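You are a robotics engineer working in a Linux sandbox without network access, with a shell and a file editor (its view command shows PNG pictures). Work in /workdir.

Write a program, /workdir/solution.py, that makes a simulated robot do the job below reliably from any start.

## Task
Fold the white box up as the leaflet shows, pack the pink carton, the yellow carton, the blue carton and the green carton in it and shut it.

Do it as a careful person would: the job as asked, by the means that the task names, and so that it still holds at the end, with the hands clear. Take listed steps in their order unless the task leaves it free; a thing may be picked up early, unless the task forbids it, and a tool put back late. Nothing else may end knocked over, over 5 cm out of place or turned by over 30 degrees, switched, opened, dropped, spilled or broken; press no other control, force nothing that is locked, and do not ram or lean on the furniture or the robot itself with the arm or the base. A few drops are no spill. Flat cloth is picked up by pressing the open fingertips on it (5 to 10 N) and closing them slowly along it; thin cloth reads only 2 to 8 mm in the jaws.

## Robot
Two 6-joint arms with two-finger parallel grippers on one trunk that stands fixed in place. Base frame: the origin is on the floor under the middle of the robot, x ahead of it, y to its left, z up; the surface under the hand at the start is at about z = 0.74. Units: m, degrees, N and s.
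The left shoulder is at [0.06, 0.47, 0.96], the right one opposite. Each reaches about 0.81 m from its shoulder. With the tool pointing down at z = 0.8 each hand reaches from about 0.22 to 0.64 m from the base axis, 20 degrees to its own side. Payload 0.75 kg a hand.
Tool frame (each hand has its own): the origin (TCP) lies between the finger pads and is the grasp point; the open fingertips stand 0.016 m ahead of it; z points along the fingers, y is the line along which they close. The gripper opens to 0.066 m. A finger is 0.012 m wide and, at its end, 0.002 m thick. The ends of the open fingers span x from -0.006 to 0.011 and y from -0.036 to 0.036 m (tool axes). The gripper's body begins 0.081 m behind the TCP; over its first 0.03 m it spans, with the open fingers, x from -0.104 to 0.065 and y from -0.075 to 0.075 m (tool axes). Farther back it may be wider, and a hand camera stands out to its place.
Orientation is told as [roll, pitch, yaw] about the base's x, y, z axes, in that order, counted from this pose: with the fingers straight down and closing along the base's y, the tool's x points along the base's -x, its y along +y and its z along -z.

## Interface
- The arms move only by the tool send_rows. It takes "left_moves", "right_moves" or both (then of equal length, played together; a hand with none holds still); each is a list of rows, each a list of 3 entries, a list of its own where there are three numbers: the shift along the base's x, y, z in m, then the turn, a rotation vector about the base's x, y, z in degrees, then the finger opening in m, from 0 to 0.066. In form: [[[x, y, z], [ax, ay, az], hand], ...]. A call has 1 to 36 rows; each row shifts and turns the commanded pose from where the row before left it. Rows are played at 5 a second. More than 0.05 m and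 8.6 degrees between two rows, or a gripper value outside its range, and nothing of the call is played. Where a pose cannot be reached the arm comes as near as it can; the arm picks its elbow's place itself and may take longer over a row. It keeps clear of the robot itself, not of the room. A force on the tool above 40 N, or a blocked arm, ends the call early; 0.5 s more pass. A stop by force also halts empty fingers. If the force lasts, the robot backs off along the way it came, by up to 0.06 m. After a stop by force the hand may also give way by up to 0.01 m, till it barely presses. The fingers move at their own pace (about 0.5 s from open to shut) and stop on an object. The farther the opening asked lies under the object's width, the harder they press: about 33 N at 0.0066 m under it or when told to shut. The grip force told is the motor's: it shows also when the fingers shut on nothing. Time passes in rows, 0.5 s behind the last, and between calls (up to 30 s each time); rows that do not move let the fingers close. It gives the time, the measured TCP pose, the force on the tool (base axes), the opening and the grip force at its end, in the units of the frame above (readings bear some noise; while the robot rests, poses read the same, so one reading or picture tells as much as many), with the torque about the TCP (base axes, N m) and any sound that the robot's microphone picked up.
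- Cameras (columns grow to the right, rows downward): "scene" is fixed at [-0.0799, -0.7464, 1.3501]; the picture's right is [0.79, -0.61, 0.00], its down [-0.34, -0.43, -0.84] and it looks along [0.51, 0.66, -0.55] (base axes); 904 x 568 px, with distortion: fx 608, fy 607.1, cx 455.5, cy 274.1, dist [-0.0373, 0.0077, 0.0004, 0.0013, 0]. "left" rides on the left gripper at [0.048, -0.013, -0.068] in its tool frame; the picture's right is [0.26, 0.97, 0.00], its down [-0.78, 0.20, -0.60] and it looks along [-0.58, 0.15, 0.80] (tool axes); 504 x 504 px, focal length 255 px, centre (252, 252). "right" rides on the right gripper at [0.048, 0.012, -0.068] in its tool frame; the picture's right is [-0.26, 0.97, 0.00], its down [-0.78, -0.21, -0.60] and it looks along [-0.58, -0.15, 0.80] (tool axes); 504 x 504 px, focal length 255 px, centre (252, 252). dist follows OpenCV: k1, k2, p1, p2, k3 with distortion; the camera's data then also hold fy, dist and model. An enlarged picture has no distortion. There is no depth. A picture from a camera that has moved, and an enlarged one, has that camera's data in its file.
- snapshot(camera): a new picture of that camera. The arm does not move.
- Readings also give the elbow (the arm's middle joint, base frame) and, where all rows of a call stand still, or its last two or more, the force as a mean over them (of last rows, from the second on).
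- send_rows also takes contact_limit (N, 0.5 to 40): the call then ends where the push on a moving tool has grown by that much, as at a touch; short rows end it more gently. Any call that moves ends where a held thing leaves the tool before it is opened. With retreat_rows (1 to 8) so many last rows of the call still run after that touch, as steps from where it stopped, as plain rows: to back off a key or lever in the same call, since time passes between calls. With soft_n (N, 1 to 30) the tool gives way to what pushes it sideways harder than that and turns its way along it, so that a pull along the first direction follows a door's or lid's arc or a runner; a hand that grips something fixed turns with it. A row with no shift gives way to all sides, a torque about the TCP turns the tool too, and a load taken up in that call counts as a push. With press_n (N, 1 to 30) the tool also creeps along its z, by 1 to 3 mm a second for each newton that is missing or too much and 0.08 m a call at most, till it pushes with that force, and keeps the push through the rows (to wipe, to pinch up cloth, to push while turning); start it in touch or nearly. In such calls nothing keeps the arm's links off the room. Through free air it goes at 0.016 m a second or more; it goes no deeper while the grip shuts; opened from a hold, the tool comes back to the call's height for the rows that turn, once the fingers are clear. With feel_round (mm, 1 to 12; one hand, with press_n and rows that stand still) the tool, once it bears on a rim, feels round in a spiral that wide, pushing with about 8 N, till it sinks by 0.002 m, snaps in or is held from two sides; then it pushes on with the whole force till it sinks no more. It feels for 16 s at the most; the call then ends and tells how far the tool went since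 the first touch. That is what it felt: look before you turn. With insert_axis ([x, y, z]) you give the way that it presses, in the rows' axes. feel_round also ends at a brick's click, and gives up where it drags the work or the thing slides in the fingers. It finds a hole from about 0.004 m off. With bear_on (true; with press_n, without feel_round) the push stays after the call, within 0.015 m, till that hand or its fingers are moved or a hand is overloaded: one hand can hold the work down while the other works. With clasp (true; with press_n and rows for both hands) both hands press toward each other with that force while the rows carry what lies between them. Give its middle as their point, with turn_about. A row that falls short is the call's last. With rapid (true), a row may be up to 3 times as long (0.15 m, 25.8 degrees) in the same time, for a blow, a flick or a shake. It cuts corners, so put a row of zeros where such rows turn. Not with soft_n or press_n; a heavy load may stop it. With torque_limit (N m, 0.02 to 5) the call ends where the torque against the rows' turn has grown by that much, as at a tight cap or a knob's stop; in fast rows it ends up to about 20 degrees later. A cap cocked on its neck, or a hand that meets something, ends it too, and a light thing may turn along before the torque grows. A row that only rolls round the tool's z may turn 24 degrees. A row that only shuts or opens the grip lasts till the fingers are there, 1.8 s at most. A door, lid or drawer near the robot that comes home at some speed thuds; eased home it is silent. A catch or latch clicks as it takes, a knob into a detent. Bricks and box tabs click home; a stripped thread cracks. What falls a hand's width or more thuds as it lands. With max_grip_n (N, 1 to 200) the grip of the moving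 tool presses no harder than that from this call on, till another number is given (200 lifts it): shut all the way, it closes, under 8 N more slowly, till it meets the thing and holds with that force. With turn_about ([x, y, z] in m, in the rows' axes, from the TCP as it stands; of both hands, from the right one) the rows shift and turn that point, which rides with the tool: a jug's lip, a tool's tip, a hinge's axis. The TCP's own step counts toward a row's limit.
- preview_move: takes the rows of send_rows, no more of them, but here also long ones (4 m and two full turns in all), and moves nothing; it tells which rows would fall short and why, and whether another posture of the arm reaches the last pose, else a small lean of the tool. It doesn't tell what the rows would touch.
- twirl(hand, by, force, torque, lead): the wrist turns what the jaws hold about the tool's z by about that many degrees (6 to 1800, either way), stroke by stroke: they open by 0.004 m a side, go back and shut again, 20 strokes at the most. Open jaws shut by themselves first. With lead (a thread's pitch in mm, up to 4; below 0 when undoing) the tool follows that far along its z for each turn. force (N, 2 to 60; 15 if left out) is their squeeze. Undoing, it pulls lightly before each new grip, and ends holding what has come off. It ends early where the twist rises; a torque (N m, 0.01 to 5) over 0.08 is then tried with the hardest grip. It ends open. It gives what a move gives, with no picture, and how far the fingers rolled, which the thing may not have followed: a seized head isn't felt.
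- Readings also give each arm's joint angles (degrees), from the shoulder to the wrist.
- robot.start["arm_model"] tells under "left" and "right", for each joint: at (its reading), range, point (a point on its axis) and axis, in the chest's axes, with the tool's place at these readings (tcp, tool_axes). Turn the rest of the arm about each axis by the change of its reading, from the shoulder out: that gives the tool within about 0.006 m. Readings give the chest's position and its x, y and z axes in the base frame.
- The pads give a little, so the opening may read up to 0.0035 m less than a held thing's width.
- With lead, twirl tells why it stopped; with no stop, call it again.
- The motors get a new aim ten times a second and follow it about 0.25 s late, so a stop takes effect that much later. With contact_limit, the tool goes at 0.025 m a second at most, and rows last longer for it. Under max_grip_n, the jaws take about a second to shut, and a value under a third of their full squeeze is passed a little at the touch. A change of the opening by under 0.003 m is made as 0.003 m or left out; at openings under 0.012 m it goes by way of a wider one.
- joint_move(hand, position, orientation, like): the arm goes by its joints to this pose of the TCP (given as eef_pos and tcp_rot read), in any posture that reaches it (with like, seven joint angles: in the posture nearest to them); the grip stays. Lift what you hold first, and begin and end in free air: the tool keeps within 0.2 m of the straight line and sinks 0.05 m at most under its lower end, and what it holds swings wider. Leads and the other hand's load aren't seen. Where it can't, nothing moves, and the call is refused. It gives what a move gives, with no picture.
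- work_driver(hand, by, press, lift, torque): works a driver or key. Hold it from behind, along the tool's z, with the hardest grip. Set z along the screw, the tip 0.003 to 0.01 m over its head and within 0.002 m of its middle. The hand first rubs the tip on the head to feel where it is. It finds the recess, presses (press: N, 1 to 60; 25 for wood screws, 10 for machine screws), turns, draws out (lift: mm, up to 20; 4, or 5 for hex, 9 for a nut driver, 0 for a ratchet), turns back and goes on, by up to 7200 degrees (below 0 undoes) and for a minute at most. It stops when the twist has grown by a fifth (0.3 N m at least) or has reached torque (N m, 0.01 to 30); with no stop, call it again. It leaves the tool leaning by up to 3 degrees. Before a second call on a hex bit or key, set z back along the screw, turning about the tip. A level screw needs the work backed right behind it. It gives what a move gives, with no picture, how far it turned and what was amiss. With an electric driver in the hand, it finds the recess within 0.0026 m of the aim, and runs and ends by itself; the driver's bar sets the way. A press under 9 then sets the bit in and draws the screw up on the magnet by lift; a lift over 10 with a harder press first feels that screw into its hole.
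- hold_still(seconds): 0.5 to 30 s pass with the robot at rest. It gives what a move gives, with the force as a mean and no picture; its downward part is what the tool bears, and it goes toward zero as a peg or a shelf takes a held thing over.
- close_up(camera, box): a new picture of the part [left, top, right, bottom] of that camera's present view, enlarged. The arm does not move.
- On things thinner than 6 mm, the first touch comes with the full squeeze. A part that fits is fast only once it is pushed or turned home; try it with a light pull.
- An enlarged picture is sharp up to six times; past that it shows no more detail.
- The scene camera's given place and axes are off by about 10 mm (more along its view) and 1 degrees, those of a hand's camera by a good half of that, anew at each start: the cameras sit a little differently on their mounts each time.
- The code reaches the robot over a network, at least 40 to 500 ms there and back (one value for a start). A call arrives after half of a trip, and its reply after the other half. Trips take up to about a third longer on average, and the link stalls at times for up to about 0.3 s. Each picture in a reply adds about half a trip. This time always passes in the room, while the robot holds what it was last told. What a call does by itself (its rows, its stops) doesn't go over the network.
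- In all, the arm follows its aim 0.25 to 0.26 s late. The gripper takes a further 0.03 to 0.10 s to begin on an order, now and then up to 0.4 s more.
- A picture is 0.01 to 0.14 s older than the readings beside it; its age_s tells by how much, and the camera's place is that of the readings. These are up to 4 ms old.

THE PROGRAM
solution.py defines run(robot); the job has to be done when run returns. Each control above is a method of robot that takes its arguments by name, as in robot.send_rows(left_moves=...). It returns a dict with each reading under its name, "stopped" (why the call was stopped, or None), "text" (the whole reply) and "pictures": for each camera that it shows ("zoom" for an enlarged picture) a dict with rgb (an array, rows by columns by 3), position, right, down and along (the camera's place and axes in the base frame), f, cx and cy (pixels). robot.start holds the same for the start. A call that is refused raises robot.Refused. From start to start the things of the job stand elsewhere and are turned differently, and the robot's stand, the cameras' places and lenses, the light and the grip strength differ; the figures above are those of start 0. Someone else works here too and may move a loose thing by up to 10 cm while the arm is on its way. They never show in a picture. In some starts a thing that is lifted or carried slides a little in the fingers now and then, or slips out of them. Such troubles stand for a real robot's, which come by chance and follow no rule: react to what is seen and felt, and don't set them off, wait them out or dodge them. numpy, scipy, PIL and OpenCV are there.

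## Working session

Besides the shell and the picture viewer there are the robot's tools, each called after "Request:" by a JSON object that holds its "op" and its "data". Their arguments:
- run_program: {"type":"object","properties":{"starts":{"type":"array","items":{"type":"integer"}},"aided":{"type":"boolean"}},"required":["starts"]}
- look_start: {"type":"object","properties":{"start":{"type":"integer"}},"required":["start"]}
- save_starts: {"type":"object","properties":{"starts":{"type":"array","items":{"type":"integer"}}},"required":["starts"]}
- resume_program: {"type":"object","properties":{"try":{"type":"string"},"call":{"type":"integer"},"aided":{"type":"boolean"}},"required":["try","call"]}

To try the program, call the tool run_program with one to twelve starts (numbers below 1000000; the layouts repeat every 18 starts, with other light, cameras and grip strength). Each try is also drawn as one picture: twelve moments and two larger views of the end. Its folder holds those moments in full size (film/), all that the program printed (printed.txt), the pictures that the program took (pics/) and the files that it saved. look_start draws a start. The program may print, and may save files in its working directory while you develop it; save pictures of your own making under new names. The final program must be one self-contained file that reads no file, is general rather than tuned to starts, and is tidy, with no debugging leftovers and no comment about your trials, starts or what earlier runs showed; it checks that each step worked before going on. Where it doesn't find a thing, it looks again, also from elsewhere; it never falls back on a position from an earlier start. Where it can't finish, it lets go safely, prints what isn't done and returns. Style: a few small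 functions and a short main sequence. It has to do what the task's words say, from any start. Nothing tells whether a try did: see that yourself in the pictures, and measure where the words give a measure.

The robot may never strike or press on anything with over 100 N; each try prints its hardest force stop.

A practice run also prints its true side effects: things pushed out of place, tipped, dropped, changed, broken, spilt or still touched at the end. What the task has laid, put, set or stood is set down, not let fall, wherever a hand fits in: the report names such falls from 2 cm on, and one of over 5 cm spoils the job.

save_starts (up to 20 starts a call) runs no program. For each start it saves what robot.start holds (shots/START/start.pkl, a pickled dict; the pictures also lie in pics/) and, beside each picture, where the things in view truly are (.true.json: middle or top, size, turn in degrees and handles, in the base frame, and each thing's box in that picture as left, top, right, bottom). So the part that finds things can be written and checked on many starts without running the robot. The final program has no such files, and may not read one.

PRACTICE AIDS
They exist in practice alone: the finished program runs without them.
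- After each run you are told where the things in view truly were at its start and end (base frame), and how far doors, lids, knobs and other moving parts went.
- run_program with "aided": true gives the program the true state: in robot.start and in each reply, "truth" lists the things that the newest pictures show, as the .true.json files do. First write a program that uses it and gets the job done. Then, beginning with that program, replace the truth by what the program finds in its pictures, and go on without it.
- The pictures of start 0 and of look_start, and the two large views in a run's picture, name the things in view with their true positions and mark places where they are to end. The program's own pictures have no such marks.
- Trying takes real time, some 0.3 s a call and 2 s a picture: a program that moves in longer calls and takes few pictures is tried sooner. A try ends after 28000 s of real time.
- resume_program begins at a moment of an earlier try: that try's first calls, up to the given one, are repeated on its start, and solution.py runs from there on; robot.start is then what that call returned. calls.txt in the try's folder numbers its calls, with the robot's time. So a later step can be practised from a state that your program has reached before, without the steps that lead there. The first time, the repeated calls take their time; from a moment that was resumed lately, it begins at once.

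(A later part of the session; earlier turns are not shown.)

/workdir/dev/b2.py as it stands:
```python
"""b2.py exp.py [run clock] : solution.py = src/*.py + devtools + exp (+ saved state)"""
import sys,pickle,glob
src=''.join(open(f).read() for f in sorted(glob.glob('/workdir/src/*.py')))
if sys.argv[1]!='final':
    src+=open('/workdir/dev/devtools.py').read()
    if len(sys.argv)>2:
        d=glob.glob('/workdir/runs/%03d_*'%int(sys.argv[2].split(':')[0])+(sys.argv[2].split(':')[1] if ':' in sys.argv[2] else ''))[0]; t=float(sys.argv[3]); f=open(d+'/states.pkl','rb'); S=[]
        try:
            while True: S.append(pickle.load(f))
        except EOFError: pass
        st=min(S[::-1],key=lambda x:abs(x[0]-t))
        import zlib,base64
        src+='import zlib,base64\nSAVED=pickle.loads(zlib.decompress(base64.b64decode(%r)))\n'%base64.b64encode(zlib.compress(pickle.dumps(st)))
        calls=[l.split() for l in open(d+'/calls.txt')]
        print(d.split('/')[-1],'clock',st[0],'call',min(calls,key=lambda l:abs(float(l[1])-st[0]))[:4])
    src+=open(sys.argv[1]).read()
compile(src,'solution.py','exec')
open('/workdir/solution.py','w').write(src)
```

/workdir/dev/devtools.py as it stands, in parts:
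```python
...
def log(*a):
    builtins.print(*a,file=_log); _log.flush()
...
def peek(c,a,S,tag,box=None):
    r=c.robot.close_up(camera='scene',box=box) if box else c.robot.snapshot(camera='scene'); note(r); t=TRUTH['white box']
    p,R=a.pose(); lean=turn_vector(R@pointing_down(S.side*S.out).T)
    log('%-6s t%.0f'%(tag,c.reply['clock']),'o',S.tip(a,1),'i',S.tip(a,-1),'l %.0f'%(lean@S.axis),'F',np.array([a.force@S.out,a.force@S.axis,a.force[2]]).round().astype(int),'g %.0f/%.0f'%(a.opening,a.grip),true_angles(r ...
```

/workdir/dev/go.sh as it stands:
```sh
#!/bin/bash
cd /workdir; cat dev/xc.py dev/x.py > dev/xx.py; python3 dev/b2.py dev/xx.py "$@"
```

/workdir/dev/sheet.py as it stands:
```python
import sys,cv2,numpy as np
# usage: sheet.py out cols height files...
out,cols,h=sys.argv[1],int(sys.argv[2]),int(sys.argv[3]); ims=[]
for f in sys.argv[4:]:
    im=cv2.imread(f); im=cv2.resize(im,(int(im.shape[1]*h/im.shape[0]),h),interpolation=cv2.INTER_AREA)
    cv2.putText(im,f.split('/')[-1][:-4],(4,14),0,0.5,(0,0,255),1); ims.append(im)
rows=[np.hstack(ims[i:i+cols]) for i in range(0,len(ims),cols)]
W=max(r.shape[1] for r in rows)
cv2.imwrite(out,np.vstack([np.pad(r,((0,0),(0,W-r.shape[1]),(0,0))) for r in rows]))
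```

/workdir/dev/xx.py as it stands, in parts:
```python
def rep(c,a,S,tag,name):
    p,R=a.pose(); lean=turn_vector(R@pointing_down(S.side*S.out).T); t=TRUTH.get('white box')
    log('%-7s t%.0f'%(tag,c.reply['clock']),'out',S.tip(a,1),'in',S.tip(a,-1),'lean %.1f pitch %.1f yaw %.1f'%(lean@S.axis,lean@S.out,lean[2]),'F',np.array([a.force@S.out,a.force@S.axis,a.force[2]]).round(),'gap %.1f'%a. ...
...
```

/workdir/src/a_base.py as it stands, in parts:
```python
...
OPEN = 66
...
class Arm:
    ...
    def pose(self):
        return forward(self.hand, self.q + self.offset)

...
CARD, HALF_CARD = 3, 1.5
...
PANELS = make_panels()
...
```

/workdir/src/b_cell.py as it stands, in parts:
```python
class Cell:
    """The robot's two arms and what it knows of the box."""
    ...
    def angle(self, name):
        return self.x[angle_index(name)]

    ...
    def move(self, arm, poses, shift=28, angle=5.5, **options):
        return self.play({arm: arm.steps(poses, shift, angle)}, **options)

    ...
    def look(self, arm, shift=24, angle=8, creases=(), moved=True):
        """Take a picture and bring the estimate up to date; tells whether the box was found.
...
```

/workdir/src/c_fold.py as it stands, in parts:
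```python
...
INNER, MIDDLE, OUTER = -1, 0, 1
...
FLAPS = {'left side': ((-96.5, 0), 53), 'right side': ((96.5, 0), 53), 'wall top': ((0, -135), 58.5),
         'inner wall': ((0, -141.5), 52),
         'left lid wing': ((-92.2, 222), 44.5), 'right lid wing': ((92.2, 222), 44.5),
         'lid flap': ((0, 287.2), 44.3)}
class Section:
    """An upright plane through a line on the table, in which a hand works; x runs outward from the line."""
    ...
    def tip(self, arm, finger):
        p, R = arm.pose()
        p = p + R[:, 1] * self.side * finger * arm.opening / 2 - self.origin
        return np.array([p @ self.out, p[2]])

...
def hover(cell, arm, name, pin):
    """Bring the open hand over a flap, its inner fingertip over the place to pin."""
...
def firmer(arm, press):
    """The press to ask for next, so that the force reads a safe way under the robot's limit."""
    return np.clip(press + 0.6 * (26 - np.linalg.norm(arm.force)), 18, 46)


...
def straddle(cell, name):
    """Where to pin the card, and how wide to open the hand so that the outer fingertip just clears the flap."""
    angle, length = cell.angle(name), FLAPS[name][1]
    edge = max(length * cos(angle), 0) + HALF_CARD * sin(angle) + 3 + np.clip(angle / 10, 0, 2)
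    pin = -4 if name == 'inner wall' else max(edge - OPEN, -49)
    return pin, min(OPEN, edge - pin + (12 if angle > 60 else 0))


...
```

```bash
cd /workdir; python3 dev/lg.py - 'look|sw' | grep press; python3 dev/lg.py 050 'look|sw' | grep press; sed -n '/^4[4-6][0-9] /p' runs/059_start15/calls.txt | awk '{printf "%s:%s:%s ", $1,$2,substr($4,1,4)}'; cat dev/replay.py | head -30; python3 dev/sheet.py pics/s.png 2 504 runs/059_start15/look04.jpg runs/059_start15/look03.jpg
```

```text
press t722 o [48.4 -0.2] i [-16.6 2.9] l 2.7 F [0 2 21] g 65.1/0 0.0
press t748 o [49.1 0.1] i [-15.9 3.] l 2.6 F [2 1 18] g 65.1/0 0.2
press t770 o [49.3 0.2] i [-16.6 3.] l 2.5 F [1 -1 23] g 65.9/0 0.2
press t800 o [48.2 -0.1] i [-16.4 3.1] l 2.9 F [-3 -1 19] g 64.7/0 0.1
press t825 o [48.5 -0.] i [-16.6 3.] l 2.7 F [2 2 20] g 65.1/0 0.2
press t851 o [48.6 0.] i [-17.2 3.] l 2.6 F [-3 1 27] g 65.9/0 0.2
press t877 o [48.5 0.] i [-16.6 3.] l 2.7 F [-2 0 20] g 65.1/0 0.2
press t898 o [47.2 -0.1] i [-17.4 2.9] l 2.7 F [0 1 24] g 64.7/0 0.6
press t924 o [47. 0.1] i [-17.6 3.2] l 2.8 F [-4 0 18] g 64.7/0 12.3
press t29 o [55.5 0.9] i [-9.9 4.] l 2.8 F [-3 0 26] g 65.5/0 0.0
press t57 o [52.1 1.] i [-11.4 3.9] l 2.6 F [0 1 27] g 63.6/0 27.2
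press t86 o [19. 0.9] i [-46.8 3.7] l 2.4 F [-1 1 22] g 65.9/0 77.6
press t107 o [17.8 0.7] i [-47.6 3.5] l 2.5 F [-2 1 26] g 65.5/0 82.0
press t127 o [19.2 0.8] i [-46.6 3.5] l 2.4 F [0 2 22] g 65.9/0 82.0
press t156 o [55.7 -0.1] i [-9.4 3.] l 2.7 F [-2 0 19] g 65.1/0 0.0
press t190 o [54.8 0.] i [-9.9 3.1] l 2.7 F [-5 -1 24] g 64.7/0 14.0
press t218 o [52.5 0.] i [-12.1 3.1] l 2.7 F [-2 0 22] g 64.7/0 33.7
press t248 o [18.4 0.1] i [-47.4 3.2] l 2.6 F [0 1 23] g 65.9/0 78.5
press t268 o [16.4 0.3] i [-49.1 3.2] l 2.6 F [-4 -3 22] g 65.5/0 81.6
press t288 o [15.1 0.2] i [-50.4 3.3] l 2.7 F [-3 -2 22] g 65.5/0 81.6
press t307 o [16.5 0.1] i [-48.1 3.1] l 2.7 F [-4 -2 25] g 64.7/0 81.6
press t475 o [54.8 0.4] i [-3.2 3.4] l 2.9 F [-6 3 21] g 58.1/0 0.0 0.0
press t498 o [51.2 0.4] i [-4.9 3.3] l 3.0 F [-10 4 22] g 56.2/0 0.2 19.3
press t523 o [46.6 0.7] i [-4.4 3.] l 2.6 F [3 -2 20] g 51.1/0 0.1 35.6
440:701.1:send 441:701.2:snap 442:703.2:send 443:704.2:send 444:705.3:send 445:705.4:snap 446:706.5:send 447:706.6:snap 448:707.7:send 449:707.8:snap 450:708.9:send 451:709.0:snap 452:710.3:send 453:710.4:snap 454:718.3:send 455:719.9:send 456:720.0:snap 457:721.2:send 458:722.2:send 459:723.3:send 460:724.8:send 461:727.0:send 462:728.3:send 463:729.8:send 464:733.1:send 465:734.5:send 466:736.6:hold 467:739.8:send 468:741.2:send 469:743.1:send """replay.py rundir [first last]: run the saved looks through the present vision"""
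import sys,pickle,glob,time,os
exec(''.join(open(f).read() for f in sorted(glob.glob('/workdir/src/*.py'))))
np.set_printoptions(precision=1,suppress=True,linewidth=200)
def short(n): return ''.join(w[0] for w in n.split())
def load(f):
    d=pickle.load(open(f,'rb'))
    class A: hand=d['hand']; q=d['q']
    m=d['mount']; mount=Mount(Camera(*m[0]),np.unpackbits(m[1]).reshape(504,504)>0,m[2])
    d['view']=View(A,{'rgb':cv2.imdecode(d['png'],1)},mount)
    d['T']={t['name'].replace('white box ',''):t for t in d['truth'] or []}
    return d
def draw(view,x,exp,found,name):
    im=view.rgb[...,::-1].copy(); uv=pixels(view.camera(x),rim_points(*place_panels(x[CENTRE],x[YAW],x[ANGLES]),slice(None)))
    for i in exp: cv2.circle(im,tuple(np.int32(uv[i]+.5).tolist()),1,(0,200,0) if i in found else (0,0,255),-1)
    cv2.imwrite(name,im)
def report(n,ok,c,d,t0):
    view,x,exp,found=c.seen; t=d['T'].get('white box')
    err='err %s %.0f'%(x[18:20]-np.array(t['centre'][:2])*1e3,wrap(x[YAW]-t['yaw'])) if t else ''
    print(n,'ok' if ok else 'FAIL','%d/%d'%(len(found),len(exp)),err,'|',' '.join('%s=%.0f(%s)'%(short(n),v,'%.0f'%d['T'][n]['now'] if 'now' in d['T'].get(n,{}) else '') for n,v in zip(NAMES[1:],x[ANGLES]) if abs(v)>1 or abs(d['T'].get(n,{}).get('now',0))>2),'%.1fs'%(time.time()-t0))
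    os.makedirs('/workdir/pics/rp',exist_ok=True); draw(view,x,exp,found,'/workdir/pics/rp/%s.jpg'%n)
def cell_of(d):
    c=Cell.__new__(Cell); c.x,c.covariance=d['x'].copy(),d['cov'].copy(); c.arms=[]; return c
if __name__=='__main__':
    fs=sorted(glob.glob(sys.argv[1]+'/look*.pkl'))
    if len(sys.argv)>2: fs=fs[int(sys.argv[2])-1:int(sys.argv[3])]
    for f in fs:
        d=load(f); c=cell_of(d); c.view=lambda arm:d['view']; t0=time.time()
        ok=c.look(None,*d['a'],**d['k']); report(os.path.basename(f)[4:-4],ok,c,d,t0)
```

View /workdir/pics/s.png

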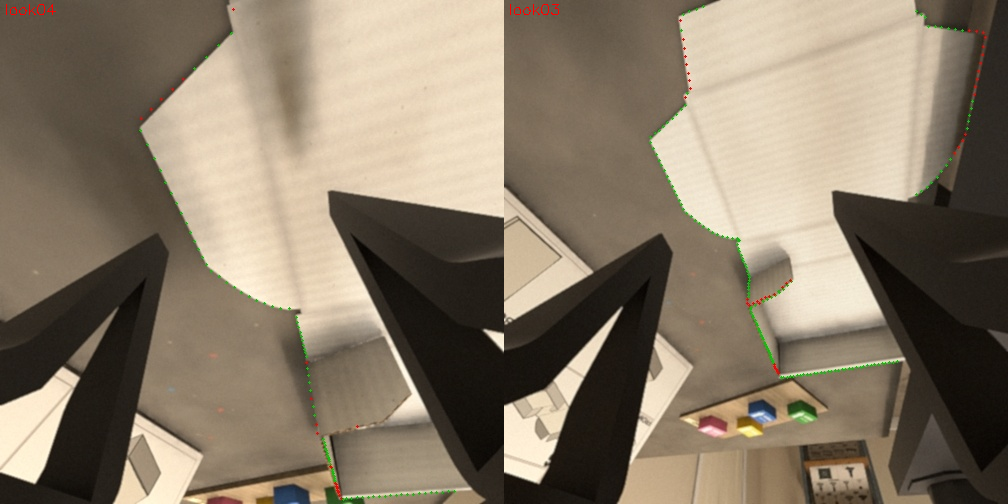

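```bash
cd /workdir; cat > dev/x.py <<'E'
def run(robot):
    c=Cell(robot); a=c.right; name='left lid wing'; point,length=FLAPS[name]; B=[560,250,760,380]
    side=None
    for lean0,grip,fast,rate in ((2.8,9,0,2.5),(2.8,9,1,3),(4,9,1,3),(2.8,14,1,5)):
        side=hover(c,a,name,-17).side; c.look(a,12,3)
        S=Section(c,a,point,PANELS[name].outward,side); pin,gap=straddle(c,name); press=30
        log('variant',lean0,grip,fast,rate,'angle',c.angle(name))
        c.move(a,[S.pose(INNER,pin,z,lean0,gap) for z in (15,8)],shift=12)
        c.move(a,[S.pose(INNER,pin,CARD,lean0,gap,f) for f in (2,press)]); rep(c,a,S,'press',name)
        pin=S.tip(a,INNER)[0]; edge=length-pin; press=firmer(a,press)
        if fast:
            c.move(a,[S.pose(INNER,pin,CARD,lean0,edge-1,press,0,5)]*3+[S.pose(INNER,pin,CARD,-9,edge-2,press,0,6)],angle=rate,max_grip_n=grip); peek(c,a,S,'fast')
        else:
            for k in range(2): c.move(a,[S.pose(INNER,pin,CARD,lean0,edge-1,press,0,6)]*2,max_grip_n=grip); peek(c,a,S,'close')
            for l in (0,3,6,9): c.move(a,[S.pose(INNER,pin,CARD,-l,edge-1,press,0,6)]); peek(c,a,S,'r%d'%l)
        c.move(a,[S.pose(INNER,pin,CARD,0,OPEN,10),S.pose(INNER,pin,30,0,OPEN)],shift=12,max_grip_n=200)
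E
dev/go.sh 59 743; grep -n " 74[23]\.[0-9] s" runs/059_start15/calls.txt
```

```text
059_start15 clock 743.1 call ['469', '743.1', 's', 'send_rows']
469:469 743.1 s send_rows
470:470 743.2 s snapshot
```

Request:
{"op": "resume_program", "data": {"try": "059_start15", "call": 470, "aided": true}}

```text
start 15: the program ran to its end; ended at 782 s after 39 calls; force stops 0; side effects: none; picture: runs/060_start15/film.png
truly, at the start (base frame, m): white box middle [0.394, -0.181, 0.741], turned -177.0 degrees; pink carton middle [0.581, 0.222, 0.76], turned 115.0 degrees; white box inside top [0.394, -0.183, 0.743], turned -177.0 degrees; yellow carton middle [0.499, 0.244, 0.76], turned 105.0 degrees; blue carton middle [0.454, 0.173, 0.76], turned 108.0 degrees; green carton middle [0.372, 0.195, 0.76], turned 118.0 degrees; order board middle [0.486, 0.212, 0.744], turned 111.0 degrees; white box inner wall middle [0.385, -0.014, 0.741], turned to -0.0 degrees (shut 90.0, open 0.0); white box right front ear middle [0.266, -0.08, 0.741], turned to -0.0 degrees (shut 90.0, open 0.0); white box wall top middle [0.387, -0.043, 0.741], turned to -0.0 degrees (shut 90.0, open 0.0); white box front wall middle [0.388, -0.073, 0.741], turned to -0.0 degrees (shut 90.0, open 0.0); white box right side middle [0.271, -0.187, 0.741], turned to 0.0 degrees (shut 90.0, open 0.0); white box right back ear middle [0.277, -0.294, 0.741], turned to 0.0 degrees (shut 90.0, open 0.0); white box left front ear middle [0.511, -0.067, 0.741], turned to -0.0 degrees (shut 90.0, open 0.0); white box back wall middle [0.399, -0.289, 0.741], turned to -0.0 degrees (shut 90.0, open 0.0); white box left side middle [0.517, -0.175, 0.741], turned to 0.0 degrees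 (shut 90.0, open 0.0)
truly, at the end (base frame, m): white box middle [0.288, -0.113, 0.742], turned -178.0 degrees; pink carton middle [0.581, 0.222, 0.76], turned 115.0 degrees; white box inside top [0.288, -0.115, 0.743], turned -178.0 degrees; yellow carton middle [0.499, 0.244, 0.76], turned 105.0 degrees; blue carton middle [0.454, 0.173, 0.76], turned 108.0 degrees; green carton middle [0.372, 0.195, 0.76], turned 118.0 degrees; white box left lid wing middle [0.407, -0.325, 0.742], turned to 2.4 degrees (shut 90.0, open 0.0); white box lid middle [0.294, -0.324, 0.741], turned to 0.0 degrees (shut 90.0, open 0.0); white box left back ear middle [0.36, -0.2, 0.768], turned to 68.5 degrees (shut 90.0, open 0.0); white box lid flap middle [0.297, -0.423, 0.742], turned to 0.1 degrees (shut 90.0, open 0.0); white box back wall middle [0.291, -0.221, 0.742], turned to -0.1 degrees (shut 90.0, open 0.0); white box left side middle [0.385, -0.11, 0.768], turned to 89.2 degrees (shut 90.0, open 0.0); white box right back ear middle [0.222, -0.203, 0.768], turned to 71.6 degrees (shut 90.0, open 0.0); white box right lid wing middle [0.182, -0.331, 0.742], turned to 0.1 degrees (shut 90.0, open 0.0); order board middle [0.486, 0.212, 0.744], turned 111.0 degrees; box leaflet middle [0.667, -0.198, 0.873], turned -82.0 degrees
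truly, parts that move: white box inner wall turns from 90 (shut) to 0 (open) degrees: -0 at the start, -0 to 97 on the way, 90.9 at the end; white box right front ear turns from 90 (shut) to 0 (open) degrees: -0 at the start, -0 to 90.2 on the way, 89.6 at the end; white box wall top turns from 90 (shut) to 0 (open) degrees: -0 at the start, -0 to 89 on the way, 88.4 at the end; white box front wall turns from 90 (shut) to 0 (open) degrees: -0 at the start, -0 to 90.5 on the way, 89.5 at the end; white box right side turns from 90 (shut) to 0 (open) degrees: 0 at the start, 0 to 89.2 on the way, 89.2 at the end; white box right back ear turns from 90 (shut) to 0 (open) degrees: 0 at the start, 0 to 71.6 on the way, 71.6 at the end; white box left front ear turns from 90 (shut) to 0 (open) degrees: -0 at the start, -0 to -0 on the way, -0 at the end; white box back wall turns from 90 (shut) to 0 (open) degrees: -0 at the start, -0.1 to -0 on the way, -0.1 at the end
```

```bash
cd /workdir; python3 dev/lg.py | sed 's/\[28. -11. 74.\].*//'
```

```text
060_start15
look1 r t746 ok 69/88 [286 -111 738 182] e [-2.4 1.5] 0 fw=89/? iw=97/? lbe=69/68 lfe=90/? llw=3/0 ls=88/89 rbe=74/72 rfe=90/? rs=88/? wt=83/?
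variant 2.8 9 0 2.5 angle 2.994546418996306
press t749 out [50.6 -0.] in [-14.8 2.9] lean 2.6 pitch -0.1 yaw 0.0 F [3. 1. 22.] gap 65.5 0.1 ang [0.2] -90
close t750 o [47.8 0.1] i [-14.6 3.] l 3 F [0 1 23] g 62/7 
close t751 o [46. 0.1] i [-14. 2.9] l 3 F [1 0 24] g 60/8 
r0 t752 o [45.8 2.7] i [-14.3 2.8] l 0 F [3 0 25] g 60/7 llw=4 
r3 t753 o [45.7 6.1] i [-13.9 3.] l -3 F [0 -1 28] g 60/7 llw=8 
r6 t755 o [45. 9.1] i [-14. 3.] l -6 F [0 0 29] g 59/8 llw=12 
r9 t756 o [42.3 11.4] i [-14. 3.] l -9 F [-3 -2 29] g 57/0 
look2 r t759 ok 64/88 [286 -111 738 182] e [-2.6 1.4] 0 llw=3/0
variant 2.8 9 1 3 angle 2.5868876481643315
press t762 out [49.4 -0.2] in [-16.1 2.8] lean 2.7 pitch -0.2 yaw -0.0 F [-2. 1. 21.] gap 65.5 0.0 ang [0.2] -90
fast t764 o [44.3 12.4] i [-15.5 3.1] l -9 F [0 0 30] g 60/8 llw=16 
look3 r t767 ok 84/109 [286 -112 738 182] e [-2.4 1.] 0 llw=2/1
variant 4 9 1 3 angle 2.23703804269629
press t770 out [49.5 -0.2] in [-15.1 3.7] lean 3.5 pitch -0.1 yaw 0.2 F [-4. 1. 24.] gap 64.7 0.1 ang [0.7] -90
fast t772 o [44.4 11.9] i [-9.1 3.2] l -9 F [5 1 20] g 54/6 llw=16 [290 -113 742] -178.0
look4 r t776 ok 78/108 [285 -111 738 181] e [-2.7 1.2] -0 llw=2/1
variant 2.8 14 1 5 angle 2.0405671698679417
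press t778 out [48. 0.1] in [-17.8 3.1] lean 2.6 pitch -0.3 yaw 0.2 F [1. -0. 18.] gap 65.9 0.1 ang [1.0] -90
fast t780 o [44. 12.8] i [-16.5 3.1] l -9 F [3 -1 28] g 61/13 llw=18 rs=89 
```

```bash
cd /workdir && wc -l src/*.py dev/*.py
```

```text
   513 src/a_base.py
   131 src/b_cell.py
   163 src/c_fold.py
   124 src/d_walls.py
    32 dev/an1.py
    19 dev/an2.py
    26 dev/an3.py
    44 dev/an4.py
    43 dev/an5.py
    20 dev/an6.py
    17 dev/an7.py
    18 dev/an8.py
    18 dev/b2.py
    13 dev/build.py
    66 dev/devtools.py
    20 dev/e1.py
    16 dev/e10.py
    24 dev/e11.py
    30 dev/e12.py
    24 dev/e13.py
     8 dev/e14.py
     8 dev/e15.py
    18 dev/e16.py
    15 dev/e2.py
    11 dev/e3.py
    21 dev/e4.py
    19 dev/e5.py
    13 dev/e6.py
    12 dev/e7.py
    36 dev/e8.py
    36 dev/e9.py
    21 dev/geo.py
    23 dev/lg.py
   112 dev/lib.py
    71 dev/lib0.py
    15 dev/maps.py
    26 dev/maps2.py
    15 dev/maps3.py
    16 dev/ortho.py
    73 dev/prims.py
    29 dev/replay.py
    10 dev/rp32.py
     9 dev/sheet.py
   122 dev/vis.py
    16 dev/x.py
    30 dev/x1.py
    28 dev/x42.py
    29 dev/x47.py
    21 dev/xc.py
    37 dev/xx.py
  2261 total
```

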